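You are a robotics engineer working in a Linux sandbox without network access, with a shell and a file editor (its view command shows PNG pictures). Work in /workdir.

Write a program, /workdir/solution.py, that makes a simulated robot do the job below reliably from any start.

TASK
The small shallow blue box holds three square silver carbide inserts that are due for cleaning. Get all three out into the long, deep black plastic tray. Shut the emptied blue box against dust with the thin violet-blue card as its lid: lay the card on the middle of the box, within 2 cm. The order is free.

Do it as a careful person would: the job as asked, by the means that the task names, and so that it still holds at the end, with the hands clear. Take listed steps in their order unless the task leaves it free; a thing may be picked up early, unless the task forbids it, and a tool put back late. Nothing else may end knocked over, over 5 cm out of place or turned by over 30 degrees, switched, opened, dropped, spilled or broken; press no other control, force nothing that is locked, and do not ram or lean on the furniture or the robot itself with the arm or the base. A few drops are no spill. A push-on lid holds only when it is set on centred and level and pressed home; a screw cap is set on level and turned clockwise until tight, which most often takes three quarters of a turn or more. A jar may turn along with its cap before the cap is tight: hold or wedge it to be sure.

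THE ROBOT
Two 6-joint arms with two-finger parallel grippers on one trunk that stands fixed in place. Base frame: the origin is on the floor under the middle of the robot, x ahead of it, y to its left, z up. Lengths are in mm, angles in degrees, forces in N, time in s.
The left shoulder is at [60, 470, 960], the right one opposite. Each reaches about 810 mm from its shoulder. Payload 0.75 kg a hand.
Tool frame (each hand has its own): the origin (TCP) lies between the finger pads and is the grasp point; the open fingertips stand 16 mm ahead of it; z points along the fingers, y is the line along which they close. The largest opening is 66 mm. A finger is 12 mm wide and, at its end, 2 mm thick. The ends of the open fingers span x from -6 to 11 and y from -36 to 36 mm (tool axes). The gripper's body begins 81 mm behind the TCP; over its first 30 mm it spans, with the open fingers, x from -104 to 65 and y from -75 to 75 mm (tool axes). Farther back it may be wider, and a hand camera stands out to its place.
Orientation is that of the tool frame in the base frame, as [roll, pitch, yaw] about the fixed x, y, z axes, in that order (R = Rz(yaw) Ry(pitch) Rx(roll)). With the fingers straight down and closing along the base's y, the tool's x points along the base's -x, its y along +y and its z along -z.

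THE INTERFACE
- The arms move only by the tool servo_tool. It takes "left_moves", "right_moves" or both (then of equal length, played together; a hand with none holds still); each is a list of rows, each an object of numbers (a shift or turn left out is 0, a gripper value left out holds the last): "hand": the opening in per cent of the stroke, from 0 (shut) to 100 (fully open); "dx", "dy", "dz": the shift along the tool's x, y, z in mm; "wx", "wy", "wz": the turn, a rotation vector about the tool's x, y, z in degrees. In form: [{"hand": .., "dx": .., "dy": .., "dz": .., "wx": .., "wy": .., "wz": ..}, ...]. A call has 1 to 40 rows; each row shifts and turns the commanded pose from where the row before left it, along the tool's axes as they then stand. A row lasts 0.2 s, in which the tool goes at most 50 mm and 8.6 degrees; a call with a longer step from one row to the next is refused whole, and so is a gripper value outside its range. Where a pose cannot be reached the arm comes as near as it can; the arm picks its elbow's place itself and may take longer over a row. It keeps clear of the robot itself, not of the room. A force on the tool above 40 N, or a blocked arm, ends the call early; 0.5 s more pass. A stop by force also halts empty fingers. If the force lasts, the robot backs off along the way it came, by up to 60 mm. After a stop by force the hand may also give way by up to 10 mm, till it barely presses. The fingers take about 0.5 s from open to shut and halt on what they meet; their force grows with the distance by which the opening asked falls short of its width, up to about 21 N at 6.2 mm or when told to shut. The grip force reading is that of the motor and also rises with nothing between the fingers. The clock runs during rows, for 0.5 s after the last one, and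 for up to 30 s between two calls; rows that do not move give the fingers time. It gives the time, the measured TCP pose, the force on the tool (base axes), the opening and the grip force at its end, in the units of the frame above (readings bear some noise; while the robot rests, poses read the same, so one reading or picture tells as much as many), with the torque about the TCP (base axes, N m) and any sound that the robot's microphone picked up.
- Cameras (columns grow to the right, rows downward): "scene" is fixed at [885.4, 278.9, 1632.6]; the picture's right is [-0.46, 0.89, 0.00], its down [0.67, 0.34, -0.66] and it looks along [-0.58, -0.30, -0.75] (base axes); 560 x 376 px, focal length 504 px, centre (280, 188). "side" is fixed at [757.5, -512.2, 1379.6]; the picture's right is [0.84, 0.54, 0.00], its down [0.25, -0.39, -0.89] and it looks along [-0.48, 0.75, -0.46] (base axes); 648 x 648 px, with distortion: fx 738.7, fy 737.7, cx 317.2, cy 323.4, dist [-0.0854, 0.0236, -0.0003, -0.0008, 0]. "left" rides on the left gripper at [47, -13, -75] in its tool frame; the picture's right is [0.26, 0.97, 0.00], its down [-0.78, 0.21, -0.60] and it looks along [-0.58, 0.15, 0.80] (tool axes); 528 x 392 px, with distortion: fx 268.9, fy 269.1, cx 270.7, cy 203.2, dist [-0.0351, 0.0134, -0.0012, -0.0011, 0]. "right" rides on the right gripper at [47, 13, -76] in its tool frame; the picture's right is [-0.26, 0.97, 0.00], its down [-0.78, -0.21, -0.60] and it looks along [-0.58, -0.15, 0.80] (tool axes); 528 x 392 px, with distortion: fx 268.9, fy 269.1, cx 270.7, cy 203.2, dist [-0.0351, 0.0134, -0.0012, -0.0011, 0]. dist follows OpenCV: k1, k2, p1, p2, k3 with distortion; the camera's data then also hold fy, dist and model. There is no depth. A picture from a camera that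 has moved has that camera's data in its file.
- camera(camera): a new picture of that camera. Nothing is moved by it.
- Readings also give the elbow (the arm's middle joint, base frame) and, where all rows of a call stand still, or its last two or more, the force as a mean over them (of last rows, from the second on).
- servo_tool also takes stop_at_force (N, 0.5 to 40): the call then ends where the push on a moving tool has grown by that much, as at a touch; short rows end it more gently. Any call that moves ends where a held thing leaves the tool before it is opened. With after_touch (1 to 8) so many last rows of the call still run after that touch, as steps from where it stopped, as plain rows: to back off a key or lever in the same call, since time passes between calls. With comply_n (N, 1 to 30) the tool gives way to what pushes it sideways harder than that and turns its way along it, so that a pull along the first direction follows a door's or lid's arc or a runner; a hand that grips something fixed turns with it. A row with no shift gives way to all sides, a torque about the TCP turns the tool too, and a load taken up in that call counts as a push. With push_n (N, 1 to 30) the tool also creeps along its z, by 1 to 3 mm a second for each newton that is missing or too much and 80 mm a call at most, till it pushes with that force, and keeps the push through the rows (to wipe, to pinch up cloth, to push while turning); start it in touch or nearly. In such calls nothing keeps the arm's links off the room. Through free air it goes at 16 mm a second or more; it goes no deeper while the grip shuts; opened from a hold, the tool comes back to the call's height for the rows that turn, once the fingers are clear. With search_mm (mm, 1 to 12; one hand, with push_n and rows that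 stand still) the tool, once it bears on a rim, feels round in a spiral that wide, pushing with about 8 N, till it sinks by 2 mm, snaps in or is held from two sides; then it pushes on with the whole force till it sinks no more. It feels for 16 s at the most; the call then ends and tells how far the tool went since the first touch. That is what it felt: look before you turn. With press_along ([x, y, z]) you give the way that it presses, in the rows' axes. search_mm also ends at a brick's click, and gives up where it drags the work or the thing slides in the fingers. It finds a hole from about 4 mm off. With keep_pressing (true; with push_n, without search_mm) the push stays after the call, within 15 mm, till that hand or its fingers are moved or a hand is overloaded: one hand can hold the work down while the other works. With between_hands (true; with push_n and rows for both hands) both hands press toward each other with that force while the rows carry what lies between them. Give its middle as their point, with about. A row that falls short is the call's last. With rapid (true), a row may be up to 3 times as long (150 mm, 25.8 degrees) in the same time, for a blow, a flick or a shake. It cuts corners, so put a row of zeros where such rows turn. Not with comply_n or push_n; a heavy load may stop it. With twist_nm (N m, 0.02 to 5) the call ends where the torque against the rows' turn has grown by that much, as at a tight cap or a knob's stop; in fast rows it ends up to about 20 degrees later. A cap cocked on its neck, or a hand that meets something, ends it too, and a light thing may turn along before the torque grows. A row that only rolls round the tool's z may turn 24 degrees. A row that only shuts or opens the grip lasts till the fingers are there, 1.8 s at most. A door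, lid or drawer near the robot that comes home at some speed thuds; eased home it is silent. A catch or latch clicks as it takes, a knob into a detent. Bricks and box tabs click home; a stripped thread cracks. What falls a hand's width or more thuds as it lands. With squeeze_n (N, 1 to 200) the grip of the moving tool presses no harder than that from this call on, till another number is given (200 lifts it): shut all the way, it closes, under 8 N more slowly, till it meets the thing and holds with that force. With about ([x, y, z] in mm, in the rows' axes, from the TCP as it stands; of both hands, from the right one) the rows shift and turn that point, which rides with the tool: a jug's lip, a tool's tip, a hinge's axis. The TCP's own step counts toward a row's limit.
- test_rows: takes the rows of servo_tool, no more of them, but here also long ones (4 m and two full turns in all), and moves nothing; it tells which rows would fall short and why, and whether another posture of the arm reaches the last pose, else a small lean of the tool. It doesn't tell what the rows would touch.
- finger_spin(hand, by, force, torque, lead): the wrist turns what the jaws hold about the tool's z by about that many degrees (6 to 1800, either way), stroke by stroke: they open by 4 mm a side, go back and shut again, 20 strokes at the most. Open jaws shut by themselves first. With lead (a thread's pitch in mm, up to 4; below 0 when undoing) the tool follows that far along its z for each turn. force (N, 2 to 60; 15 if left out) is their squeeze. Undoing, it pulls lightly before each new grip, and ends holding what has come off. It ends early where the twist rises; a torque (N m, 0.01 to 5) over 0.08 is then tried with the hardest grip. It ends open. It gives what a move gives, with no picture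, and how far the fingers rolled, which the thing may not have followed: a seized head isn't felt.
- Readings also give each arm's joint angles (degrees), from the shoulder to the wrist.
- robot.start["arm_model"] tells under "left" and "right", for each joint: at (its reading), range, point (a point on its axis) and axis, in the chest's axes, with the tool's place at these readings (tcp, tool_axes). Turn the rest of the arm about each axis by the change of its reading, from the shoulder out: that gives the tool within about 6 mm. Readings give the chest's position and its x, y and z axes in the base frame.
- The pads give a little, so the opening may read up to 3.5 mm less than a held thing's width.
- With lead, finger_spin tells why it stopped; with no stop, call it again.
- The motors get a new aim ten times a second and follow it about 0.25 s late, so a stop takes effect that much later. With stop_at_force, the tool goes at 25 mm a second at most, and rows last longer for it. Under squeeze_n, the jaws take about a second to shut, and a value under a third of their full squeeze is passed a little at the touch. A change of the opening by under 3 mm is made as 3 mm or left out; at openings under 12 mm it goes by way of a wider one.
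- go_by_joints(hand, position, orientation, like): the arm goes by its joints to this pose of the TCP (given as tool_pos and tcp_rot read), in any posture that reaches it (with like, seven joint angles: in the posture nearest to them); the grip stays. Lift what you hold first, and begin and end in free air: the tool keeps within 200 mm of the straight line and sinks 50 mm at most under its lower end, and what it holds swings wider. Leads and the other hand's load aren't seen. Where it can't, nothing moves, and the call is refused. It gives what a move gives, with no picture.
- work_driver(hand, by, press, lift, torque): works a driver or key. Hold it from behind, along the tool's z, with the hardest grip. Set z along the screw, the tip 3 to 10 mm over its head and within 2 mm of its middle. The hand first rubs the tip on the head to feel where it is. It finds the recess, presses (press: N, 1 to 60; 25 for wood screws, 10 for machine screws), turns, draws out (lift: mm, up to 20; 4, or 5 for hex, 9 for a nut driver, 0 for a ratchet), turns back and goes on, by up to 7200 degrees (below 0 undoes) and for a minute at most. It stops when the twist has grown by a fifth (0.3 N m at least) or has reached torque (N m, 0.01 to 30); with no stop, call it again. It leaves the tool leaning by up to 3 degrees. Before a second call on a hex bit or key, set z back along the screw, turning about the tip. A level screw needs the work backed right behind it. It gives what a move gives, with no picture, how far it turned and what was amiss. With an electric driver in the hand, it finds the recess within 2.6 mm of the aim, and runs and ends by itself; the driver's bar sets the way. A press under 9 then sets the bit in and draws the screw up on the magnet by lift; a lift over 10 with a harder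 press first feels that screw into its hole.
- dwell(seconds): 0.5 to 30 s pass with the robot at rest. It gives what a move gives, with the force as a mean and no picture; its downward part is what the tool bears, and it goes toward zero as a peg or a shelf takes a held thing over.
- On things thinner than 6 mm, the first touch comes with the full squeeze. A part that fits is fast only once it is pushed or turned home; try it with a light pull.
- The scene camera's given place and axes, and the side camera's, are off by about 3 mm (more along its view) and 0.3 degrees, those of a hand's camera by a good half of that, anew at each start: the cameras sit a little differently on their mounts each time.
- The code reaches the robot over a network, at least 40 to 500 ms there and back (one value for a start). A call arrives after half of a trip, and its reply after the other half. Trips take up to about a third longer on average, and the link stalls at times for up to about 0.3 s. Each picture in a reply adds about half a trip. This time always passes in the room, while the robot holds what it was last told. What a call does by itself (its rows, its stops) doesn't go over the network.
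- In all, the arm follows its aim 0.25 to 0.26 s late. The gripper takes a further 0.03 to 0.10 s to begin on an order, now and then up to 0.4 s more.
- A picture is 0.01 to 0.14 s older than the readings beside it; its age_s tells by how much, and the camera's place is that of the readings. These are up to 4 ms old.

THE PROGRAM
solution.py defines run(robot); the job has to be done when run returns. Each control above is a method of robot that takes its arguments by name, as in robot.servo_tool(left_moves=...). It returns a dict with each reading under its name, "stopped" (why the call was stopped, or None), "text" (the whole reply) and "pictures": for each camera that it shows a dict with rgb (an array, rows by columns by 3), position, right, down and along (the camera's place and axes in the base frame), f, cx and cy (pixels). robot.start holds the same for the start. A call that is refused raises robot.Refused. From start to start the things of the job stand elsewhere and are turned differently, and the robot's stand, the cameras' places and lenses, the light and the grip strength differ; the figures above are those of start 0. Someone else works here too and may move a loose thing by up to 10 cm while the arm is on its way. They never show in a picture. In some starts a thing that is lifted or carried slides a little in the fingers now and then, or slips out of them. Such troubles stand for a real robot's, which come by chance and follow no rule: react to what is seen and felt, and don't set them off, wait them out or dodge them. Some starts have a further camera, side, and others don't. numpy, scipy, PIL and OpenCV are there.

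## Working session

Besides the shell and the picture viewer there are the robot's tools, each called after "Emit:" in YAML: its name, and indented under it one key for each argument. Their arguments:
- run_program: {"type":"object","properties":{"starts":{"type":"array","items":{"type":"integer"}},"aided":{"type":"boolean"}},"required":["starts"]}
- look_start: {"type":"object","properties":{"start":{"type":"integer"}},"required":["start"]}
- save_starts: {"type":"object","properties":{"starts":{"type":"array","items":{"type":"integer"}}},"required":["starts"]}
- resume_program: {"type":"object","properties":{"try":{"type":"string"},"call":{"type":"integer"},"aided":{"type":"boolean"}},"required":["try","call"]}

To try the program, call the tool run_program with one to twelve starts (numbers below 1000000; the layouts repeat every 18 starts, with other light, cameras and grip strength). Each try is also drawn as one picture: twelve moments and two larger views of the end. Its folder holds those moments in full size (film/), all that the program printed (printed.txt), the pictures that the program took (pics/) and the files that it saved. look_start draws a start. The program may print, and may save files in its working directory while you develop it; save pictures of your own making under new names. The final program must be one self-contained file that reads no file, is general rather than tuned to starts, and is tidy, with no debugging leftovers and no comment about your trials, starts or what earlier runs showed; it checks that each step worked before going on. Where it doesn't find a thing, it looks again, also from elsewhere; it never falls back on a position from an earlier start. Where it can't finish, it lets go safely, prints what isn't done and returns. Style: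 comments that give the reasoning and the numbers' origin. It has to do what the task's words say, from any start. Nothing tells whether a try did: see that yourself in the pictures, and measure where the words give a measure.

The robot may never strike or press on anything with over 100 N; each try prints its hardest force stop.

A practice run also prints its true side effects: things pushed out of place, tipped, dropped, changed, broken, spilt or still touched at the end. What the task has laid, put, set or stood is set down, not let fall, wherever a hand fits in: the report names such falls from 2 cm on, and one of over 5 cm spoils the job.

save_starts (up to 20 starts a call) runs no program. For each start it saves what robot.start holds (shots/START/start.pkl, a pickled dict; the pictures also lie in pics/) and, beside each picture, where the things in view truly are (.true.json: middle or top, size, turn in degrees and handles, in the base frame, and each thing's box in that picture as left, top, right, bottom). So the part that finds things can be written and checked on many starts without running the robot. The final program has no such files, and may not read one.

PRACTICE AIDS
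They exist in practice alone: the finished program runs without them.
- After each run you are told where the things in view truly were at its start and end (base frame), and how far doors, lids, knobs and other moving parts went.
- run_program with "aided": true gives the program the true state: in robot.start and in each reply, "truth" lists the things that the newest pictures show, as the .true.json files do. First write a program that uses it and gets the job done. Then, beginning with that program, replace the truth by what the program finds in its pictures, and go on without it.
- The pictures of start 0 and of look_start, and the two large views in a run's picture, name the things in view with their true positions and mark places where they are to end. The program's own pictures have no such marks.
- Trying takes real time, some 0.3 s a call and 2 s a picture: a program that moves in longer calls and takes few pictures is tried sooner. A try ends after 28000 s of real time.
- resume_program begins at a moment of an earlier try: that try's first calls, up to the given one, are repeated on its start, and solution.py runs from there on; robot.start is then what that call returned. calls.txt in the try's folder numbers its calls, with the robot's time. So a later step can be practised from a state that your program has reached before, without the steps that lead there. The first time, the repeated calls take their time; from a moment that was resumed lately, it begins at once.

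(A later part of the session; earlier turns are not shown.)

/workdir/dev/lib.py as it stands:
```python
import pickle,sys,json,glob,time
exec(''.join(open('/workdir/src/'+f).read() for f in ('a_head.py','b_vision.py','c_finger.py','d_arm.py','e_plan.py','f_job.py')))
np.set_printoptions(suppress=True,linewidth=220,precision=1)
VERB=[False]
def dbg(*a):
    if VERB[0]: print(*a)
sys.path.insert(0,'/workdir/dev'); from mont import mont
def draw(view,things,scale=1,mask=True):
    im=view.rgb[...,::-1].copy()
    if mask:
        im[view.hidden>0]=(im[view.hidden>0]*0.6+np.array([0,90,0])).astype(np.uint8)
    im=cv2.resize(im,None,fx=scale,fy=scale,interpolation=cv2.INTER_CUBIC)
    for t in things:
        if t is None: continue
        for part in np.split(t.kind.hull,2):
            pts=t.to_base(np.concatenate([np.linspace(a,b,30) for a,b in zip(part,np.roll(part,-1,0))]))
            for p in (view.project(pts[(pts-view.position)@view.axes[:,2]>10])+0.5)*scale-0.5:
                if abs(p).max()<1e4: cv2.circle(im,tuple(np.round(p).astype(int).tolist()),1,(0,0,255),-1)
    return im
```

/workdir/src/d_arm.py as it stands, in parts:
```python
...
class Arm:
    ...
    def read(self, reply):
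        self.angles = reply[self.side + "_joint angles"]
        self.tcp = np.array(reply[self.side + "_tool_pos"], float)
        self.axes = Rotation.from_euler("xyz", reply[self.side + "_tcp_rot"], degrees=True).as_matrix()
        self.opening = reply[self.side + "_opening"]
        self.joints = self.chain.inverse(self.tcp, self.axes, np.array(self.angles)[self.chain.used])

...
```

```bash
cd /workdir && cat src/e_plan.py dev/tplan.py dev/inject.py dev/wrap.py
```

```text
# ---------------------------------------------------------------- planning

# Room that the gripper should keep from each thing: its measuring error and the arm's, together.
MARGIN = {TRAY: 6.0, BOX: 3.0, CARD: 3.0, INSERT: 3.5}
LEANS = range(-35, 36, 5)


class Hold:
    """How the hand stands to a thing, its fingertips down on the level of the thing's underside.

    It is turned from the thing's length, leaned about the closing line (so that both fingers still
    reach the floor), rolled about the tool's x, and shifted along the tool's x and y.
    """

    def __init__(self, opening, turned, lean, roll=0.0, shift=(0.0, 0.0), cost=0.0):
        self.opening, self.turned, self.lean, self.roll, self.shift = opening, turned, lean, roll, shift
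        self.cost = cost + 0.003 * lean ** 2
        self.shortfall, self.blocker = 0.0, None

    def pose(self, thing):
        yaw = thing.yaw + self.turned
        x, y = heading(yaw), heading(yaw - 90)
        rise = TIP_HALF_WIDTH * abs(np.sin(np.radians(self.lean))) + self.opening / 2 * abs(np.sin(np.radians(self.roll)))
        return Pose(thing.foot + self.shift[0] * x + self.shift[1] * y + rise * UP, yaw, self.lean * y + self.roll * x)

    def __repr__(self):  # DEV
        return 'hold(op %g turn %g lean %g roll %g shift %s cost %.1f short %.1f %s)' % (self.opening, self.turned, self.lean, self.roll, np.round(self.shift, 1), self.cost, self.shortfall, self.blocker and self.blocker.kind.name)  # DEV


def clearance(pose, points, thing, walls_only=False):
    """Least distance from a thing to points that ride with the hand.

    Fingers that reach into the box or the tray must stay within its walls. The gripper's body may
    stand out over them, and there only the walls themselves count.
    """
    points = pose.to_base(points)
    beside = thing.outside(points)
    if thing.kind in (BOX, TRAY) and thing.outside(pose.tip) < 0:
        beside = np.maximum(beside, -beside - WALL) if walls_only else -beside - WALL
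    above = points[:, 2] - thing.foot[2] - thing.kind.height
    return np.where((beside > 0) & (above > 0), np.hypot(beside, above), np.maximum(beside, above)).min()


def best_hold(arm, thing, holds, obstacles):
    """The cheapest hold that the arm reaches, a millimetre of missing room costing 1. None if it reaches none."""
    best, twist = None, arm.twist(arm.pose())
    for hold in sorted(holds, key=lambda hold: hold.cost):
        if best and hold.cost > best.cost:
            break
        pose = hold.pose(thing)
        # The hand comes down from above, where it is farther from the shoulder.
        spare = arm.spare(pose.shifted(50 * UP))
        # A nearly straight elbow is to be avoided, and a long turn of the wrist is a detour.
        hold.cost += 0.006 * max(arm.EASY - spare, 0) ** 2 + 0.01 * abs(arm.twist(pose) - twist)
        if spare < 0 or (best and hold.cost > best.cost):
            continue
        for other in obstacles:
            missing = MARGIN[other.kind] - clearance(pose, finger_points(hold.opening), other)
            if other.kind is TRAY:
                missing = max(missing, MARGIN[TRAY] - clearance(pose, BODY, other, walls_only=True))
            hold.cost += max(missing, 0)
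            if missing > hold.shortfall:
                hold.shortfall, hold.blocker = missing, other
        if (not best or hold.cost < best.cost) and arm.reaches(pose):
            best = hold
    return best


def insert_holds():
    """Ways to pinch an insert: by two sides, with 4 mm beside each finger. A tight spot may call for 2.5, or for its corners."""
    for gap, turned, lean, roll, shift in product((4, 2.5), np.arange(0, 360, 22.5), LEANS, (0, 3, -3), (0, 2, -2, 4, -4)):
        span = INSERT.width * np.abs(heading(turned)).sum()
        cost = 0.12 * shift ** 2 + 0.6 * (4 - gap) + 0.3 * abs(roll) + 0.5 * (span - INSERT.width)
        # A leaned finger bears with its lower corner, about 1 mm from its middle for each 7 degrees.
        yield Hold(round(span + 2 * gap), turned, lean, roll, (shift + lean / 7, 0), cost)


def drop_holds(taken, here, lean_now):
    """Ways to reach the tray's floor, at least 22 mm from the `taken` places along it and not far from `here`.

    For more reach the hand may also roll, about where it passes the rim.
    """
    for along, turned, lean, roll, side in product(range(-96, 97, 8), (0, 180), LEANS, (0, 7, -7, 14, -14, 20, -20), (0, 5, -5)):
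        gap = min((abs(along - place) for place in taken), default=np.inf)
        if gap > 22:
            shift = (along if turned == 0 else -along, side - (TRAY.height - WALL) * np.tan(np.radians(roll)))
            # At the lean at which it was taken, the insert lands flat.
            cost = 0.008 * abs(along - here) + 0.05 * abs(side) + 0.04 * abs(lean - lean_now) + 0.008 * roll ** 2
            yield Hold(INSERT.width + 7, turned, lean, roll, shift, cost + 0.05 * max(32 - gap, 0))


def card_holds(lean, opening):
    """The card is too long for the jaws, so it is taken across its width, at its middle."""
    return [Hold(opening, turned, lean, shift=(lean / 10, 0)) for turned in (0, 180)]


def low_route(arm, start, goal, points, tray):
    """Poses that carry these points (tool axes) from start to goal at low height, round the tray.

    None if no way with one corner keeps clear.
    """
    def room(a, b):
        swing = arm.swing(a, b)
        shares = np.linspace(0, 1, 2 + int((a.distance(b) + abs(swing)) / 15))
        return min(clearance(a.toward(b, share, swing), points, tray) for share in shares)

    needed = min(12.0, room(start, start) - 1, room(goal, goal) - 1)
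    middle = (start.tip + goal.tip) / 2
    corners = [Pose(tip, goal.yaw, goal.tilt) for tip in level_grid(middle, 120, 15).reshape(-1, 3)]
    corners.sort(key=lambda corner: corner.distance(start) + corner.distance(goal))
    return next(([corner, goal] for corner in corners if min(room(start, corner), room(corner, goal)) >= needed), None)
exec(open('/workdir/dev/lib.py').read())
for s in range(18):
    d=pickle.load(open(f'shots/{s}/start.pkl','rb')); T={}
    for f in glob.glob(f'shots/{s}/pics/*.true.json'):
        for t in json.load(open(f))['things']: T.setdefault(t['name'],t)
    class R: start=d
    J=Job(R); mk=lambda k,n,y=0:Thing(k,T[n]['centre'][:2]+[880],T[n]['yaw']+y)
    J.things={BOX:mk(BOX,'insert tray'),TRAY:mk(TRAY,'green wet grinder trough',90),CARD:mk(CARD,'diamond hone card')}
    J.arm=J.arm_for(J.box,J.tray); J.arm.pose=lambda:J.arm.vantage(J.box.foot,100); t0=time.time()
    ins=[Thing(INSERT,J.box.foot+[x,y,4],0) for x,y in((0,-24),(0,0),(5,15))]
    out=[]; sh=lambda h,t:'%g/%g/%g c%.1f s%.1f sp%.0f'%(h.turned,h.lean,h.roll,h.cost,h.shortfall,J.arm.spare(h.pose(t))) if h else None
    while ins:
        pl=[(best_hold(J.arm,i,insert_holds(),[o for o in ins if o is not i]+list(J.things.values())),i) for i in ins]
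        h,i=min(pl,key=lambda p:p[0].cost); ins.remove(i); J.hold=h
        dh=best_hold(J.arm,J.tray.shifted(4*UP),drop_holds([p[0] for p in J.in_tray],J.tray.to_own(i.foot)[0],h.lean),[J.tray]); sp=J.tray.to_own(dh.pose(J.tray).tip); J.in_tray.append(sp)
        out.append(sh(h,i)+' > '+sh(dh,J.tray))
    side=J.arm.side
    J.arm=J.arm_for(J.box,J.card); J.arm.pose=lambda:J.arm.vantage(J.box.foot,100); a,b=J.plan_card(J.lid())
    print(s,side[0],' | '.join(out),'|',J.arm.side[0],sh(a,J.card),'>',sh(b,J.lid()),'%.1fs'%(time.time()-t0))


# ---- practice only: let held inserts fall at random points of the way
class Inject:
    def __init__(self, robot):
        self._r = robot; self.start = robot.start; self.Refused = robot.Refused
        self.rng = np.random.default_rng(int(abs(robot.start['left_tool_pos'][0]) * 10 + robot.start['pictures']['scene']['rgb'].mean() * 1000) + SEED)
        self.left = None; self.count = 0
    def __getattr__(self, name):
        return getattr(self._r, name)
    def servo_tool(self, **k):
        key = 'left_moves' if 'left_moves' in k else 'right_moves'; rows = k[key]
        if self.left is not None and 'hand' in rows[0]: self.left = None
        if self.left is not None:
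            for i, row in enumerate(rows):
                self.left -= np.linalg.norm([row.get(a, 0) for a in ('dx', 'dy', 'dz')])
                if self.left < 0:
                    rows = [dict(r) for r in rows] + [{'dx': 0.0} for _ in range(max(0, i + 6 - len(rows)))]
                    rows[i]['hand'] = 45.0; rows[i + 3]['hand'] = 0.0
                    k[key] = rows; self.left = None; self.count += 1; dbg('INJECT')
                    break
        r = self._r.servo_tool(**k)
        if k.get('squeeze_n') == SQUEEZE[INSERT] and self.count < 4 and self.rng.random() < 0.8:
            self.left = self.rng.uniform(50, 200)
        return r
SEED = 0
_job = run
def run(robot):
    _job(Inject(robot))


# ---- development wrapper
import pickle, traceback
np.set_printoptions(suppress=True, linewidth=200, precision=1)
LOG = []
class Spy:
    def __init__(self, robot):
        self._r = robot; self.start = robot.start; self.Refused = robot.Refused; LOG.append(('start', None, robot.start))
    def __getattr__(self, name):
        f = getattr(self._r, name)
        def call(**k):
            r = f(**k)
            LOG.append(('servo', (k.get('left_moves') or k.get('right_moves'), k), r) if name == 'servo_tool' else (name, k.get('camera'), r))
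            if r.get('stopped'): dbg('   STOPPED', len(LOG) - 1, r['stopped'])
            snd = [l for l in r['text'].split('\n') if 'sound' in l or 'heard' in l]
            if snd: print('   SOUND', len(LOG) - 1, snd)
            return r
        return call
import builtins
DBG = []
def dbg(*a): DBG.append('[%d] ' % (len(LOG) - 1) + ' '.join(map(str, a)))
def print(*a):
    dbg(*a); builtins.print('[%d]' % (len(LOG) - 1), ' '.join(map(str, a))[:110])
_run = run
def run(robot):
    try:
        _run(Spy(robot))
    finally:
        open('dbg.txt', 'w').write('\n'.join(DBG) + '\n')
        pickle.dump(LOG, open('log.pkl', 'wb'))
```

```bash
cd /workdir && sed -n 1,300p src/f_job.py
```

```text
# ---------------------------------------------------------------- the job

INSERTS = 3
# The middle and the reach of the part of the bench that the arms can work on. The height is a first
# guess only: the hand camera measures it, and the fingers feel for it.
BENCH, BENCH_REACH = np.array([450.0, 0.0, 880.0]), 380.0
# The fingertips cross the bench this high: the tray is 69 mm tall and nothing near it over 76.
TRAVEL = 92.0
# Things are lifted this high, 15 mm over the box's rim.
LIFT = BOX.height + 15
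# A firm hold on a few grams of carbide; the card is squeezed no harder than its weight needs.
SQUEEZE = {INSERT: 12.0, CARD: 8.0}
# How much wider than its width a held thing may read: an insert's diagonal; for the card, less than the box.
ASKEW = {INSERT: 7.0, CARD: 3.5}
# The task allows the card 20 mm from the box's middle; 8 are left for the measuring error. So near
# the middle, its centre of mass is within the walls that carry it, and it can only lie flat.
LID_WITHIN = 12.0


class Job:
    def __init__(self, robot):
        self.robot = robot
        self.arms = [Arm(robot, "left"), Arm(robot, "right")]
        self.arm = None         # the arm at work; the places below are as its camera sees them
        self.things = {}        # box, tray and card by their kinds
        self.tray_seen_by = None    # the arm whose camera last measured the tray
        self.card_home = None   # where the card last lay free on the bench
        self.in_box = INSERTS   # how many inserts were last seen in the box
        self.in_tray = []       # inserts seen in the tray, in the tray's own axes
        self.spots = []         # how far along the tray inserts were set down
        self.held = None        # the thing in the fingers, at the place from which it was taken
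        self.hold = None        # and how it was taken

    box = property(lambda self: self.things[BOX])
    tray = property(lambda self: self.things[TRAY])
    card = property(lambda self: self.things[CARD])
    bench = property(lambda self: self.box.foot[2] if BOX in self.things else BENCH[2])

    # -- arms

    def rise(self):
        """Straight up to the travelling height."""
        pose = self.arm.pose()
        if pose.tip[2] < self.bench + TRAVEL - 10:
            self.arm.go(pose.at_height(self.bench + TRAVEL), 8, 80)

    def park(self):
        """Both hands high beside their own shoulders, clear of the work and of the fixed cameras' view."""
        if self.arm:
            self.rise()
        for arm in self.arms:
            pose = Pose(arm.chain.shoulder + [200, -90 * arm.sign, 160], 180)
            if arm.pose().distance(pose) > 30:
                arm.go(pose, 20, 200, STROKE)

    def arm_for(self, *things):
        """The arm whose shoulder is nearest to all of these things; the one at work may be 20 mm farther."""
        def way(arm, thing):
            # Either end of the tray will do.
            ends = (-70, 70) if thing.kind is TRAY else (0,)
            return min(np.linalg.norm(thing.to_base([end, 0, 0]) - arm.chain.shoulder) for end in ends)

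        return min(self.arms, key=lambda arm: max(way(arm, thing) for thing in things) - 20 * (arm is self.arm))

    def use(self, arm):
        if arm is not self.arm:
            self.park()
            self.arm = arm

    def look_from(self, point, height=100.0):
        """Take the open, empty hand over a point and look at it."""
        self.rise()
        self.arm.go(self.arm.vantage(np.r_[point[:2], self.bench], height), opening=STROKE)
        return self.arm.look()

    # -- finding things

    def fixed_views(self):
        views = []
        for name in ("scene", "side"):
            if name in self.robot.start["pictures"]:
                views.append(View(self.robot.camera(camera=name)["pictures"][name]))
                for arm in self.arms:
                    arm.hide_in(views[-1])
        return views

    def survey(self, *kinds, doubted=None):
        """Find things to about a centimetre with the fixed cameras or, where these fail or are doubted, with the hands'."""
        self.park()
        views = self.fixed_views()
        for kind in kinds:
            thing = locate(views, Thing(kind, BENCH, 0), BENCH_REACH)
            dbg('survey', thing, round(thing.score, 2))  # DEV
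            if thing.score < (0.45 if kind is TRAY else 0.2) or kind is doubted:
                thing = self.search(kind, thing)
            known = self.things.get(kind, thing)
            # A thing that is about where it was keeps its finer measurement.
            if kind not in self.things or kind is doubted or not thing.agrees_with(known):
                self.things[kind] = thing.turned_like(known)
                if kind is TRAY:
                    self.tray_seen_by = None

    def search(self, kind, hint):
        """Look for a thing from high over the bench, first where a hint of it showed."""
        points = [hint.foot] if hint.score > 0.05 else []
        points += [BENCH + [x, y, 0] for y in (200, 50, -100, -250) for x in (-100, 70)]
        working = self.arm
        try:
            for point in points:
                self.use(self.arms[int(point[1] < 0)])
                thing = locate([self.look_from(point, 180)], Thing(kind, point, 0), 200)
                dbg('search', thing, round(thing.score, 2))  # DEV
                if thing.score > 0.45:
                    return thing
            raise Trouble("the %s is nowhere to be seen" % kind.name)
        finally:
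            self.park()
            self.arm = working

    def over_box(self, card, margin=0.0):
        """Whether the card's outline reaches over the box's, or to within a margin of it."""
        return self.box.outside(card.to_base(CARD.rim)).min() < margin

    def measure(self, view, kind, reach, swing=90):
        """Measure the box or the card in a hand view, near where it was. True if it is there."""
        for other in (TRAY, CARD):
            if other is not kind:
                view.hide(self.things[other].corners(), 2)
        rough = locate([view], self.things[kind], reach, swing)
        if rough.score < 0.03:
            return False
        if kind is CARD and self.over_box(rough, 10):
            # At the box the card may lie aslant, so there it can't serve to level the hand.
            fitted, _ = refine(view, rough, rough.foot, height=12.0, tilt=2.0, ground=BOX)
            dbg('    at box', fitted, '%.2f/%.2f' % (rough.score, fitted.score), turn_of(_))  # DEV
        else:
            fitted = self.arm.level_by(view, rough)
        if fitted.score < GOOD_FIT:
            return False
        self.things[kind] = fitted.turned_like(self.things[kind])
        return True

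    def visit(self, kind):
        """Measure the box or the card from right above it, wherever it has got to. Returns the view."""
        for attempt in range(4):
            before = self.things[kind]
            view = self.look_from(before.foot)
            if not self.measure(view, kind, 130):
                # The tray and the card may be what hides it.
                self.survey(*dict.fromkeys((TRAY, CARD, kind)), doubted=kind if attempt == 2 else None)
            elif self.things[kind].distance(before) < 25:
                return view
        raise Trouble("the hand camera can't make out the %s" % kind.name)

    def measure_tray(self, view):
        """Measure the tray in a view from above it. True if it is about where it was."""
        fitted = fit_tray(view, self.tray.at_height(self.bench), self.arm.tcp)
        dbg('    tray', fitted, '%.2f' % fitted.score, 'wrong %.2f' % contradicted(view, fitted))  # DEV
        if fitted.score < 0.5 or contradicted(view, fitted) > 0.15:
            return False
        self.things[TRAY], self.tray_seen_by = fitted, self.arm
        return True

    def inserts_in_tray(self, view):
        """Add the inserts that a view shows in the tray to the known ones; returns those in view."""
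        found = find_inserts(view, self.tray, self.tray.foot + WALL * UP, TRAY.length / 2)
        places = [self.tray.to_own(insert.foot) for insert in found]
        self.in_tray = places + [old for old in self.in_tray if all(np.linalg.norm(old - place) > 11 for place in places)]
        dbg('    in tray', found, len(self.in_tray))  # DEV
        return found

    def visit_tray(self, along=None):
        """Measure the tray from above a point this far along it; by default, the point nearest to the box."""
        for attempt in range(4):
            where = np.clip(self.tray.to_own(self.box.foot)[0], -60, 60) if along is None else along
            view = self.look_from(self.tray.to_base([where, 0, 0]), 130 + 15 * attempt)
            if self.measure_tray(view):
                return self.inserts_in_tray(view)
            self.survey(TRAY, doubted=TRAY if attempt == 2 else None)
        raise Trouble("the hand camera can't make out the tray")

    def count_in_tray(self):
        """Count the inserts in the tray anew: over where they were set and, while any is missing, from end to end."""
        self.in_tray = []
        for along in [np.mean(self.spots or [0]), 70, -70]:
            if self.missing():
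                self.visit_tray(along)

    def missing(self):
        return self.in_box + len(self.in_tray) < INSERTS

    # -- taking and setting down

    def take(self, thing, hold, see, depth=4.0):
        """Pinch a thing by its edges and lift it; `see` measures it anew at each stage.

        The fingertips go down till they bear on the thing's floor, or are `depth` below it.
        """
        dbg('take', thing, hold)  # DEV
        self.rise()
        self.arm.go(hold.pose(thing).at_height(self.bench + TRAVEL))
        # At 30 mm the tip is above the box's walls; at 7 it is above inserts and card.
        for height, within in ((30, 2.0), (7, 1.2)):
            for _ in range(3):
                self.arm.go(hold.pose(thing).shifted(height * UP), within, 70, hold.opening)
                thing = see(thing)
                dbg('  hover', height, 'err', self.arm.pose().tip - hold.pose(thing).tip)  # DEV
                if self.arm.pose().distance(hold.pose(thing)) < 1.5 * within:
                    break
        self.arm.lower(hold.pose(thing).tip[2], depth)
        pose = hold.pose(see(thing))
        off = (self.arm.pose().tip - pose.tip) @ Pose(pose.tip, pose.yaw).axes
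        dbg('  down: off', off, 'tilt', self.arm.pose().tilt - pose.tilt)  # DEV
        if abs(off[1]) > (hold.opening - thing.kind.width) / 2 + 0.5 or abs(off[0]) > 0.3 * thing.kind.length:
            raise Trouble("the fingers came down beside the %s" % thing.kind.name)
        self.arm.grip(0, squeeze_n=SQUEEZE[thing.kind])
        self.held, self.hold = thing, hold
        dbg('  grip', self.arm.opening)  # DEV
        self.check_hold()
        self.arm.go(self.arm.pose().at_height(self.bench + LIFT), 5, 40)
        self.check_hold()

    def holding(self):
        """The pads give, so a held thing reads up to 3.5 mm under its width."""
        return self.held is not None and -4.5 < self.arm.opening - self.held.kind.width < ASKEW[self.held.kind]

    def check_hold(self):
        if not self.holding():
            raise Trouble("the %s isn't in the fingers" % self.held.kind.name)

    def let_go(self):
        """Open by 3.5 mm beside each finger, and rise."""
        self.arm.grip(max(self.arm.opening, self.held.kind.width) + 7)
        self.held = None
        self.arm.go(self.arm.pose().shifted(20 * UP), 5, 40)
        self.rise()

    def set_down(self, floor):
        """Lower the held thing till it bears, within 8 mm of the expected height, and let go."""
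        if not self.arm.lower(floor, 8):
            raise Trouble("found nothing to set the %s on" % self.held.kind.name)
        self.check_hold()
        self.let_go()

    def make_room(self, thing, blocker, distance, see, obstacles):
        """Slide a thing away from what is in the gripper's way, with the fingertips resting on it."""
        outward = unit(np.array([np.subtract(*blocker.outside(thing.foot + [step, -step])) for step in np.eye(3)]))
        away = outward * (1 if blocker.outside(thing.foot) > 0 else -1)
        top = UP * (WALL if thing.kind is BOX else thing.kind.height)
        sides = (0,) if thing.kind is INSERT else (0, 14, -14)
        holds = [Hold(0, turned, lean, shift=(0, side), cost=0.05 * abs(side))
                 for turned, lean, side in product((0, 90, 180, 270), LEANS, sides)]
        hold = best_hold(self.arm, thing.shifted(top), holds, obstacles)
        dbg('make room', thing, blocker, away * distance, hold)  # DEV
        if hold is None or hold.shortfall > 4:
            raise Trouble("no room for the fingers at the %s" % thing.kind.name)
        self.rise()
        self.arm.go(hold.pose(thing).at_height(self.bench + TRAVEL), opening=hold.opening)
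        self.arm.go(hold.pose(thing).shifted(top + 28 * UP), 3, 70)
        thing = see(thing)
        self.arm.go(hold.pose(thing).shifted(top + 7 * UP), 2, 70)
        self.arm.lower(hold.pose(thing).tip[2] + top[2], 4)
        # Aiming 5 mm too deep keeps a few newtons on the tips.
        self.arm.drive(self.arm.pose().shifted(away * distance - 5 * UP), 20, free=False)
        self.arm.go(self.arm.pose().shifted(25 * UP), 5, 40)

    def see_flat(self, thing):
        """The box or the card measured anew from close by."""
        if not self.measure(self.arm.look(), thing.kind, 12, 6):
            raise Trouble("the %s is no longer under the hand" % thing.kind.name)
        return self.things[thing.kind]

    # -- the inserts

    def inserts_on(self, view, ground, middle, reach):
        """The inserts round a middle in the box or, with ground None, on the bench."""
        if ground is BOX:
            return find_inserts(view, self.box, np.r_[middle[:2], self.bench + WALL], reach)
        for thing in self.things.values():
            view.hide(thing.corners(), 4)
        return find_inserts(view, None, np.r_[middle[:2], self.bench], reach)

    def inserts_in_box(self):
        """Look into the box. Each arm has its own errors, so the tray beside it must be measured by the same arm."""
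        view = self.visit(BOX)
        if self.tray_seen_by is not self.arm:
            self.visit_tray()
            view = self.visit(BOX)
        found = self.inserts_on(view, BOX, self.box.foot, BOX.length / 2)
        self.in_box = len(found)
        return found

    def strays(self):
        """Look for an insert that has slipped onto the bench, round the box and the tray."""
        for x, y in ((0, 0), (-90, 0), (90, 0), (0, 90), (0, -90), (-90, 90), (90, 90), (-90, -90), (90, -90)):
            point = self.box.to_base([x, y, 0])
            found = self.inserts_on(self.look_from(point, 120), None, point, 90)
            if found:
```

```bash
cd /workdir && sed -n 300,600p src/f_job.py; cat dev/show.sh dev/pic.py dev/lib.py
```

```text
            if found:
                return self.inserts_on(self.look_from(found[0].foot), None, found[0].foot, 30)
        return []

    def take_insert(self, inserts, ground):
        """Take whichever of the inserts has the most room round it."""
        plans = []
        for insert in inserts:
            obstacles = [other for other in inserts if other is not insert] + list(self.things.values())
            hold = best_hold(self.arm, insert, insert_holds(), obstacles)
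            if hold:
                plans.append((hold, insert, obstacles))
        if not plans:
            raise Trouble("no insert is within reach")
        hold, insert, obstacles = min(plans, key=lambda plan: plan[0].cost)

        def see(before):
            view = self.arm.look()
            if ground is BOX and not self.measure(view, BOX, 12, 6):
                raise Trouble("the box is no longer under the hand")
            near = [other for other in self.inserts_on(view, ground, before.foot, 30) if other.distance(before) < 8]
            if not near:
                raise Trouble("the insert is no longer under the hand")
            return near[0].turned_like(before)

        if hold.shortfall <= 3:
            self.take(insert, hold, see)
        elif ground is BOX and hold.blocker.kind is TRAY:
            self.make_room(self.box, self.tray, hold.shortfall + 8, self.see_flat, obstacles + [insert])
        elif ground is None and self.box.outside(insert.foot) < 25:
            self.make_room(self.box, insert, hold.shortfall + 10, self.see_flat, obstacles + [insert])
        else:
            self.make_room(insert, hold.blocker, hold.shortfall + 6, see, obstacles)

    def over_free_spot(self):
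        """Carry the held insert over a spot of the tray's floor that is seen to be free; returns the pose for it."""
        self.rise()
        for _ in range(4):
            taken = self.spots + [place[0] for place in self.in_tray]
            holds = drop_holds(taken, self.tray.to_own(self.arm.pose().tip)[0], self.hold.lean)
            hold = best_hold(self.arm, self.tray.shifted(WALL * UP), holds, [self.tray])
            dbg('drop', hold, hold and hold.pose(self.tray).tip)  # DEV
            if hold is None or hold.shortfall > MARGIN[TRAY]:
                raise Trouble("no free spot in the tray is within reach")
            self.arm.go(hold.pose(self.tray).at_height(self.bench + TRAVEL), 4, 100)
            self.check_hold()
            view = self.arm.look(empty=False)
            view.hide(Thing(INSERT, self.arm.pose().tip, self.arm.pose().yaw).corners(), 12)
            # Where too little of the rim shows to measure it, it will do that all cameras see the tray in its place.
            if not self.measure_tray(view):
                seen = locate([view] + self.fixed_views(), self.tray, 140).turned_like(self.tray)
                dbg('    relocated', seen, round(seen.score, 2))  # DEV
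                if seen.distance(self.tray) > ROUGH / 2 or not seen.agrees_with(self.tray):
                    self.things[TRAY], self.tray_seen_by = seen, None
                    continue
            spot = hold.pose(self.tray.shifted(WALL * UP))
            if all(np.linalg.norm(insert.foot - spot.tip) > 19 for insert in self.inserts_in_tray(view)):
                if self.arm.pose().distance(spot) < 15:
                    return spot
        raise Trouble("the tray isn't under the hand")

    def put_in_tray(self):
        """Set the held insert down on the tray's floor."""
        spot = self.over_free_spot()
        self.spots.append(self.tray.to_own(spot.tip)[0])
        # Centre the hand while it is still above the rim, and again halfway down.
        for height in (TRAVEL - 10, 40, 10):
            if height < 50 or self.arm.pose().distance(spot) > 3:
                self.arm.go(spot.shifted(height * UP), 3, 70)
        self.check_hold()
        self.set_down(spot.tip[2])
        if not any(np.linalg.norm(insert.foot - spot.tip) < 16 for insert in self.visit_tray(self.spots[-1])):
            raise Trouble("the insert doesn't show where it was set down")

    def move_an_insert(self):
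        """Bring one more insert into the tray. True when there is none left to bring."""
        arm = self.arm_for(self.box, self.tray)
        if self.holding() and arm is not self.arm:
            self.put_back()
        if not self.holding():
            self.use(arm)
            inserts, ground = self.inserts_in_box(), BOX
            # One that has slipped may lie in the tray, where the next mustn't be set on it, or on the bench.
            if self.missing() or not inserts:
                self.count_in_tray()
            if self.missing() and not inserts:
                inserts, ground = self.strays(), None
            if not inserts:
                return True
            self.take_insert(inserts, ground)
        if self.holding():
            self.put_in_tray()
        return False

    # -- the card

    def lid(self):
        """The card as it is to lie."""
        return Thing(CARD, self.box.foot + BOX.height * UP, self.box.yaw)

    def handover(self):
        """A place 15 mm off the box's end, where one arm can leave the card for the other."""
        side = np.sign(self.box.to_own(self.card.foot)[0])
        return Thing(CARD, self.box.to_base([side * ((BOX.length + CARD.length) / 2 + 15), 0, 0]), self.box.yaw)

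    def laying_hold(self, goal, lean):
        return best_hold(self.arm, goal, card_holds(lean, CARD.width + 7), [self.tray])

    def plan_card(self, goal):
        """Holds for taking the card and for laying it on a goal, of equal lean so that it arrives level.

        None if the arm doesn't reach both.
        """
        obstacles = [self.tray] if self.over_box(self.card) else [self.tray, self.box]
        plans = [(best_hold(self.arm, self.card, card_holds(lean, 64), obstacles), self.laying_hold(goal, lean))
                 for lean in LEANS]
        return min(filter(all, plans), key=lambda plan: plan[0].cost + plan[1].cost, default=None)

    def card_pose(self, view, goal):
        """The hand's pose that puts the held card on a goal, by where the card now sits in the fingers."""
        now = self.arm.pose()
        level = turn(self.hold.lean * heading(now.yaw - 90) - now.tilt)
        view.position, view.axes = now.tip + level @ (view.position - now.tip), level @ view.axes
        guess = Thing(CARD, np.zeros(3), now.yaw)
        guess = guess.shifted(now.tip - Hold(0, 0, self.hold.lean, shift=self.hold.shift).pose(guess).tip)
        card, correction = refine(view, locate([view], guess, 20, 6), now.tip, height=3.0, tilt=6.0, reaches=(24, 12, 6, 3))
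        dbg('    in hand', card, round(card.score, 2), 'vs', guess, turn_of(correction))  # DEV
        if card.score < 0.5:
            card, correction = guess, np.eye(3)
        swing = turn(UP * wrap(goal.yaw - card.yaw, CARD.period))
        return Pose.of(goal.foot + swing @ (now.tip - card.foot), swing @ correction @ level @ now.axes)

    def carry_card(self, goal):
        """Carry the held card over a goal, low and round the tray so that a slip does no harm."""
        hold = self.laying_hold(goal, self.hold.lean)
        if hold is None:
            raise Trouble("the card's place is out of reach")
        start, end = self.arm.pose(), hold.pose(goal)
        card = (self.held.corners() - self.hold.pose(self.held).tip) @ self.hold.pose(self.held).axes
        points = np.vstack([finger_points(self.arm.opening), BODY, card])
        low, high = self.bench + LIFT, self.bench + TRAVEL
        route = low_route(self.arm, start.at_height(low), end.at_height(low), points, self.tray)
        dbg('route', route and [pose.tip for pose in route], hold)  # DEV
        for pose in route or [start.at_height(high), end.at_height(high), end.at_height(low)]:
            self.arm.go(pose, 6, 80)
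            self.things[CARD] = Thing(CARD, np.r_[pose.tip[:2], self.bench], pose.yaw)
            self.check_hold()

    def check_box_below(self):
        """The held card hides a box that is right below it, so blue in any camera's view tells of a move."""
        views = [self.arm.look(empty=False)] + self.fixed_views()
        for view in views:
            view.hide(self.card.at_height(self.arm.pose().tip[2]).corners(), 2)
        box = locate(views, self.box, 130)
        dbg('    box below', box, round(box.score, 2))  # DEV
        if box.score > 0.12 and box.distance(self.box) > ROUGH:
            self.things[BOX] = box
            raise Trouble("the box has been moved")

    def lay_card(self, goal):
        """Lay the held card down on a goal that it is right above."""
        for gap in (14, 7):
            pose = self.card_pose(self.arm.look(empty=False), goal)
            self.arm.go(pose.shifted(gap * UP), 1.5, 50)
            dbg('  lid err', self.arm.pose().tip - pose.tip, pose.tilt)  # DEV
            self.check_hold()
        self.set_down(pose.tip[2])
        self.things[CARD] = goal

    def lid_sits(self, view):
        """Whether the card lies on the middle of the box: it is at the rim's height, and no blue shows far from it."""
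        view.hide(self.card.corners(), 1)
        self.things[BOX] = locate([view], self.box, 40, 6)
        dbg('lid', self.card, self.box, round(self.box.score, 2))  # DEV
        return (self.card.distance(self.box) < LID_WITHIN and abs(wrap(self.card.yaw - self.box.yaw, 180)) < 10
                and self.card.foot[2] > self.bench + BOX.height / 2)

    def move_card(self, goal):
        """Bring the card to a goal or, where the gripper has no room for that, first make room."""
        plan = self.plan_card(goal)
        dbg('card plan', plan)  # DEV
        if plan is None:
            raise Trouble("the arm doesn't reach both the card and its place")
        taking, laying = plan
        shutting, obstacles = self.over_box(goal), [self.tray, self.box]
        if shutting and laying.shortfall > 2:
            return self.make_room(self.box, self.tray, laying.shortfall + 5, self.see_flat, obstacles)
        if self.over_box(self.card):
            # The box is wider than the card, so here the fingertips must stop above its rim.
            self.take(self.card, taking, self.see_flat, depth=-2.5)
        elif taking.shortfall > 2:
            return self.make_room(self.card, taking.blocker, taking.shortfall + 6, self.see_flat, obstacles)
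        else:
            self.take(self.card, taking, self.see_flat)
        self.carry_card(goal)
        if shutting:
            self.check_box_below()
        self.lay_card(goal)

    def shut_box(self):
        """One more step toward the card's lying on the box. True when it is seen to lie there."""
        self.free_hand()
        self.use(self.arm_for(self.box, self.card))
        if not self.plan_card(self.lid()):
            self.use(self.arm_for(self.card))
        view = self.visit(CARD)
        if self.over_box(self.card):
            if self.lid_sits(view):
                return True
            # The box can be measured only with the card off it again.
            self.move_card(self.card_home)
            return False
        if not self.over_box(self.card, 10):
            self.card_home = self.card
        if self.inserts_in_box():
            raise Trouble("the box isn't empty")
        self.move_card(self.lid() if self.plan_card(self.lid()) else self.handover())
        return False

    # -- the whole

    def put_back(self):
        """Set the held thing down where it came from."""
        if self.held.kind is CARD:
            self.carry_card(self.card_home)
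            return self.lay_card(self.card_home)
        pose = self.hold.pose(self.held)
        self.rise()
        for stage in (pose.at_height(self.bench + TRAVEL), pose.shifted(30 * UP), pose.shifted(8 * UP)):
            self.arm.go(stage, 3, 70)
        self.set_down(pose.tip[2])

    def repeat(self, step, most):
        """Run a step till it says that all is done. Each run looks afresh, so a trouble only costs a turn."""
        for _ in range(most):
            try:
                if self.held and not self.holding():
                    self.let_go()
                if step():
                    return True
            except Trouble as trouble:
                print("Trying again:", trouble)
        return False

    def find_all(self):
        self.survey(TRAY, BOX, CARD)
        self.card_home = self.card
        return True

    def free_hand(self):
        if self.holding():
            self.put_back()
        return True

    def withdraw(self):
        self.park()
        return True

    def do(self):
        """Returns what isn't done."""
        if not self.repeat(self.find_all, 2):
            return ["nothing is done: the box, the tray and the card weren't all found"]
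        undone = []
        self.repeat(self.move_an_insert, 20)
        self.repeat(self.free_hand, 2)
        if self.in_box or len(self.in_tray) < INSERTS:
            undone.append("only %d of the %d inserts were seen in the tray" % (len(self.in_tray), INSERTS))
        if self.in_box or not self.repeat(self.shut_box, 14):
            undone.append("the box isn't seen to be shut with the card")
        self.repeat(self.free_hand, 2)
        if not self.repeat(self.withdraw, 3):
            undone.append("the hands aren't clear of the work")
        return undone


def run(robot):
    undone = Job(robot).do()
    for item in undone:
        print("Not done:", item)
    if not undone:
        print("The inserts lie in the tray and the card lies on the box.")
#!/bin/bash
# brief view of a run's print-out
for d in "$@"; do echo "=== $d"; f=$d/dbg.txt; [ -f $f ] || f=$d/printed.txt; grep -v -E 'cand |lower z|  fit |hover|scale|lid err|in hand' $f | cut -c1-170; done
# pic.py run idx idx ... : montage of the pictures at these log indices
import sys,pickle,cv2,numpy as np
sys.path.insert(0,'/workdir/dev'); from mont import mont
log=pickle.load(open(sys.argv[1]+'/log.pkl','rb')); ims=[]
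for a in sys.argv[2:]:
    i=int(a); n,c,r=log[i]
    while n!='camera': i+=1; n,c,r=log[i]
    im=np.ascontiguousarray(r['pictures'][c]['rgb'][...,::-1]); cv2.putText(im,'%d %s'%(i,c),(5,18),0,0.55,(0,255,255),1); ims.append(im)
mont(ims,'/tmp/m.png',min(3,len(ims)),(392,528))
import pickle,sys,json,glob,time
exec(''.join(open('/workdir/src/'+f).read() for f in ('a_head.py','b_vision.py','c_finger.py','d_arm.py','e_plan.py','f_job.py')))
np.set_printoptions(suppress=True,linewidth=220,precision=1)
VERB=[False]
def dbg(*a):
    if VERB[0]: print(*a)
sys.path.insert(0,'/workdir/dev'); from mont import mont
def draw(view,things,scale=1,mask=True):
    im=view.rgb[...,::-1].copy()
    if mask:
        im[view.hidden>0]=(im[view.hidden>0]*0.6+np.array([0,90,0])).astype(np.uint8)
    im=cv2.resize(im,None,fx=scale,fy=scale,interpolation=cv2.INTER_CUBIC)
    for t in things:
        if t is None: continue
        for part in np.split(t.kind.hull,2):
            pts=t.to_base(np.concatenate([np.linspace(a,b,30) for a,b in zip(part,np.roll(part,-1,0))]))
            for p in (view.project(pts[(pts-view.position)@view.axes[:,2]>10])+0.5)*scale-0.5:
                if abs(p).max()<1e4: cv2.circle(im,tuple(np.round(p).astype(int).tolist()),1,(0,0,255),-1)
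    return im
```

```bash
cd /workdir && python3 - <<'E'
import re
p='src/e_plan.py'; s=open(p).read()
s=s.replace('''    """The cheapest hold that the arm reaches, a millimetre of missing room costing 1. None if it reaches none."""''','''    """The cheapest hold that the arm reaches, missing room costing the most. None if it reaches none."""''')
s=s.replace("hold.cost += 0.006 * max","hold.cost += 0.004 * max")
s=s.replace("            hold.cost += max(missing, 0)\n","            hold.cost += max(missing, 0) + 0.4 * max(missing, 0) ** 2\n")
open(p,'w').write(s)
E
python3 dev/tplan.py
```

```text
0 l 270/15/0 c1.1 s0.0 sp34 > 180/10/20 c8.2 s0.7 sp19 | 270/15/0 c1.5 s0.6 sp41 > 180/20/14 c12.8 s2.7 sp15 | 270/20/0 c1.8 s0.0 sp31 > 0/-5/-20 c18.0 s3.1 sp14 | l 0/15/0 c0.9 s0.0 sp71 > 0/15/0 c1.4 s0.0 sp32 2.7s
1 l 270/5/0 c0.1 s0.0 sp48 > 180/5/0 c1.0 s0.0 sp44 | 270/0/0 c0.5 s0.0 sp51 > 180/5/7 c1.5 s0.0 sp36 | 270/0/0 c0.8 s0.6 sp62 > 180/10/7 c2.2 s0.0 sp37 | l 0/0/0 c0.3 s0.0 sp155 > 0/0/0 c0.0 s0.0 sp50 0.7s
2 r 90/0/0 c0.0 s0.0 sp170 > 0/0/0 c0.2 s0.0 sp95 | 90/0/0 c0.5 s0.0 sp152 > 0/0/0 c0.2 s0.0 sp73 | 90/0/0 c0.8 s0.6 sp136 > 0/0/0 c0.3 s0.0 sp51 | r 180/0/0 c0.1 s0.0 sp70 > 180/0/0 c0.0 s0.0 sp147 0.7s
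3 r 90/5/0 c0.1 s0.0 sp50 > 0/-15/7 c4.9 s0.0 sp32 | 90/10/0 c1.1 s0.3 sp47 > 0/-25/7 c7.4 s0.0 sp25 | 90/10/-3 c1.4 s0.0 sp38 > 0/5/20 c8.3 s0.0 sp25 | l 0/20/0 c1.4 s0.0 sp123 > 0/20/0 c1.2 s0.0 sp42 2.9s
4 l 270/5/0 c0.1 s0.0 sp48 > 0/5/0 c1.0 s0.0 sp46 | 270/0/0 c0.5 s0.0 sp51 > 0/0/0 c1.0 s0.0 sp54 | 270/0/0 c0.8 s0.6 sp62 > 0/0/0 c1.2 s0.0 sp72 | l 0/10/0 c0.4 s0.0 sp225 > 180/10/0 c26.1 s6.0 sp16 0.6s
5 l 270/15/0 c1.1 s0.0 sp34 > 0/15/7 c2.3 s0.0 sp43 | 270/15/0 c1.5 s0.6 sp41 > 0/15/7 c3.0 s0.0 sp31 | 270/20/0 c1.8 s0.0 sp31 > 0/-5/14 c5.5 s0.0 sp34 | l 0/-15/0 c107.1 s15.1 sp49 > 180/-15/0 c3.7 s0.0 sp27 1.4s
6 r 90/5/0 c0.1 s0.0 sp50 > 0/15/-7 c2.5 s0.0 sp33 | 90/10/0 c1.1 s0.3 sp47 > 0/20/-7 c3.5 s0.0 sp34 | 90/10/-3 c1.4 s0.0 sp38 > 0/-5/-20 c6.7 s0.0 sp26 | l 0/20/0 c1.4 s0.0 sp69 > 0/20/0 c1.3 s0.0 sp42 1.8s
7 r 90/0/0 c0.0 s0.0 sp103 > 0/0/0 c0.4 s0.0 sp42 | 90/0/0 c0.5 s0.0 sp86 > 0/0/0 c0.8 s0.0 sp62 | 90/0/0 c0.8 s0.6 sp70 > 0/5/-7 c1.0 s0.0 sp47 | l 0/20/0 c1.4 s0.0 sp179 > 0/20/0 c2.1 s0.0 sp29 0.7s
8 r 90/0/0 c0.0 s0.0 sp64 > 180/0/0 c0.8 s0.0 sp43 | 90/0/0 c0.5 s0.0 sp46 > 180/5/-7 c1.3 s0.0 sp44 | 90/5/0 c0.9 s0.6 sp45 > 180/10/-7 c1.8 s0.0 sp35 | l 0/-10/0 c0.4 s0.0 sp146 > 180/-10/0 c31.4 s7.3 sp34 0.8s
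9 l 270/10/0 c0.7 s0.0 sp35 > 180/15/7 c2.3 s0.0 sp39 | 270/15/0 c0.7 s0.0 sp67 > 180/20/7 c2.9 s0.0 sp36 | 270/5/0 c0.9 s0.6 sp47 > 180/-5/14 c5.1 s0.0 sp25 | l 0/5/0 c0.3 s0.0 sp108 > 0/5/0 c0.5 s0.0 sp36 1.3s
10 r 90/5/0 c0.1 s0.0 sp50 > 0/15/-7 c2.5 s0.0 sp33 | 90/10/0 c1.1 s0.3 sp47 > 0/20/-7 c3.5 s0.0 sp34 | 90/10/-3 c1.4 s0.0 sp38 > 0/-5/-20 c6.6 s0.0 sp26 | l 0/20/0 c1.3 s0.0 sp141 > 0/20/0 c1.2 s0.0 sp42 1.8s
11 r 90/5/0 c0.1 s0.0 sp50 > 0/15/-7 c2.5 s0.0 sp33 | 90/10/0 c1.1 s0.3 sp47 > 0/20/-7 c3.5 s0.0 sp34 | 90/10/-3 c1.4 s0.0 sp38 > 0/-5/-20 c6.7 s0.0 sp26 | l 0/20/0 c1.3 s0.0 sp188 > 0/20/0 c1.2 s0.0 sp42 1.9s
12 r 90/0/0 c0.0 s0.0 sp73 > 0/5/-7 c1.2 s0.0 sp44 | 90/0/0 c0.5 s0.0 sp57 > 0/10/-7 c1.8 s0.0 sp37 | 90/0/0 c0.9 s0.6 sp41 > 0/10/-14 c3.2 s0.0 sp35 | l 0/30/0 c2.9 s0.0 sp44 > 0/30/0 c3.2 s0.0 sp32 1.0s
13 l 270/10/0 c0.7 s0.0 sp35 > 180/10/7 c2.1 s0.0 sp37 | 270/15/0 c0.7 s0.0 sp67 > 180/15/7 c2.4 s0.0 sp34 | 270/5/0 c0.9 s0.6 sp47 > 180/10/14 c5.0 s0.0 sp22 | l 0/10/0 c0.4 s0.0 sp149 > 0/10/0 c0.3 s0.0 sp50 1.2s
14 l 270/5/0 c0.1 s0.0 sp48 > 180/5/0 c1.1 s0.0 sp44 | 270/0/0 c0.5 s0.0 sp51 > 180/0/0 c1.1 s0.0 sp52 | 270/0/0 c0.8 s0.6 sp62 > 180/5/7 c1.4 s0.0 sp38 | l 0/0/0 c0.2 s0.0 sp238 > 0/0/0 c0.0 s0.0 sp49 0.7s
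15 l 270/10/0 c0.7 s0.0 sp35 > 180/15/7 c2.3 s0.0 sp39 | 270/15/0 c0.7 s0.0 sp67 > 180/20/7 c2.9 s0.0 sp36 | 270/5/0 c0.9 s0.6 sp47 > 180/-5/14 c5.1 s0.0 sp25 | l 0/5/0 c0.3 s0.0 sp63 > 0/5/0 c0.5 s0.0 sp36 1.4s
16 r 90/15/0 c0.7 s0.0 sp44 > 0/20/-14 c11.6 s2.6 sp18 | 90/20/-3 c2.8 s0.3 sp34 > 0/25/-20 c29.3 s6.0 sp18 | 90/20/0 c1.2 s0.0 sp41 > 0/10/-20 c32.5 s6.7 sp18 | l 0/25/0 c2.1 s0.0 sp46 > 0/25/0 c3.4 s0.0 sp24 3.3s
17 r 90/5/0 c0.1 s0.0 sp50 > 180/10/-7 c1.9 s0.0 sp35 | 90/10/0 c1.1 s0.3 sp47 > 180/20/-7 c2.5 s0.0 sp39 | 90/10/-3 c1.4 s0.0 sp38 > 180/10/-14 c6.0 s0.0 sp16 | l 0/15/0 c0.9 s0.0 sp71 > 0/15/0 c93.9 s14.0 sp27 1.5s
```

```bash
cd /workdir && ls runs | tail -15; grep -h -E "drop|survey|take" runs/010_start16/printed.txt | cut -c1-200; grep -h -E "drop|survey" runs/00[5-9]_start0/printed.txt | cut -c1-200 | tail -8; grep -h -E "drop|survey|card plan|make" runs/00[5-9]_start5/printed.txt | cut -c1-200 | tail -12
```

```text
009_start5
009_start6
009_start8
010_start1
010_start10
010_start11
010_start12
010_start13
010_start14
010_start15
010_start16
010_start2
010_start6
010_start7
010_start9
[4] survey tray at (561.6, -18.0, 880.0), turned -88.5 0.66
[4] survey box at (442.0, -24.0, 880.0), turned -91.5 0.79
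[4] survey card at (554.4, 174.6, 880.0), turned -91.5 0.77
[10] take insert at (437.9, -44.3, 882.0), turned -2.0 hold(op 23 turn 270 lean -10 roll 0 shift [-1.4  0. ] cost 2.2 short 0.0 None)
[34] drop hold(op 22 turn 0 lean -15 roll 14 shift [ 72.  -16.2] cost 4.8 short 0.4 tray) [571.8 -87.5 885.9]
[56] take insert at (436.2, -19.1, 881.8), turned -2.6 hold(op 23 turn 270 lean -15 roll 0 shift [-0.1  0. ] cost 3.6 short 0.4 insert)
[72] drop hold(op 22 turn 0 lean -25 roll 14 shift [ 24.  -11.2] cost 11.4 short 5.5 tray) [572.  -41.  882.7]
[95] take insert at (441.5, -3.9, 882.4), turned -2.8 hold(op 23 turn 180 lean -20 roll 0 shift [-2.9  0. ] cost 3.4 short 0.0 None)
[110] drop hold(op 22 turn 0 lean 0 roll 20 shift [ 96.  -23.7] cost 13.1 short 5.1 tray) [ 579.2 -113.8  881.9]
[138] take card at (553.6, 174.6, 879.6), turned -95.8 hold(op 64 turn 0 lean 25 roll 0 shift [2.5 0. ] cost 2.2 short 0.0 None)
[29] drop hold(op 22 turn 0 lean 15 roll 14 shift [-64.  -16.2] cost 4.0 short 0.0 None) [579.5  95.7 885.8]
[61] drop hold(op 22 turn 0 lean 15 roll 14 shift [-64.  -16.2] cost 4.8 short 0.0 None) [578.8  97.  886.3]
[4] survey tray at (561.6, 28.8, 880.0), turned -90.0 0.9
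[4] survey box at (442.0, 30.0, 880.0), turned -88.5 0.75
[4] survey card at (525.6, 225.0, 880.0), turned -91.5 0.78
[63] drop hold(op 22 turn 0 lean 15 roll 14 shift [-64.  -16.2] cost 4.5 short 0.0 None) [578.6  96.9 885.2]
[94] drop hold(op 22 turn 0 lean 20 roll 14 shift [-40.  -11.2] cost 8.4 short 2.7 tray) [572.6  72.1 886.8]
[152] drop hold(op 22 turn 0 lean 25 roll 20 shift [-16.  -28.7] cost 13.6 short 5.7 tray) [585.3  47.6 888. ]
[43] drop None None
[43] drop None None
[43] drop None None
[4] survey tray at (561.6, 111.6, 880.0), turned -85.5 0.8
[4] survey box at (440.0, 28.0, 880.0), turned -91.5 0.6
[4] survey card at (459.0, 176.4, 880.0), turned -88.5 0.69
[29] drop hold(op 22 turn 0 lean 10 roll 7 shift [-64.  -8.] cost 2.2 short 0.0 None) [565.8 175.3 882.7]
[61] drop hold(op 22 turn 0 lean 15 roll 7 shift [-32.  -8.] cost 2.8 short 0.0 None) [567.6 141.2 883.5]
[95] drop hold(op 22 turn 0 lean 15 roll 7 shift [-32.  -8.] cost 2.2 short 0.0 None) [565.2 142.4 884. ]
[148] card plan hold(op 64 turn 180 lean 15 roll 0 shift [1.5 0. ] cost 21.3 short 18.7 tray) hold(op 61 turn 0 lean 15 roll 0 shift [1.5 0. ] cost 0.7 short 0.0 None)
[148] make room card at (455.9, 178.0, 879.5), turned -90.8 tray at (556.4, 108.5, 880.6), turned -86.4 [-24.6  -1.6   0. ] hold(op 0 turn 0 lean 0 roll 0 shift [0 0] cost 0.1 short 0.0 None)
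[163] card plan hold(op 64 turn 180 lean 15 roll 0 shift [1.5 0. ] cost 2.6 short 0.0 None) hold(op 61 turn 0 lean 15 roll 0 shift [1.5 0. ] cost 0.7 short 0.0 None)
```

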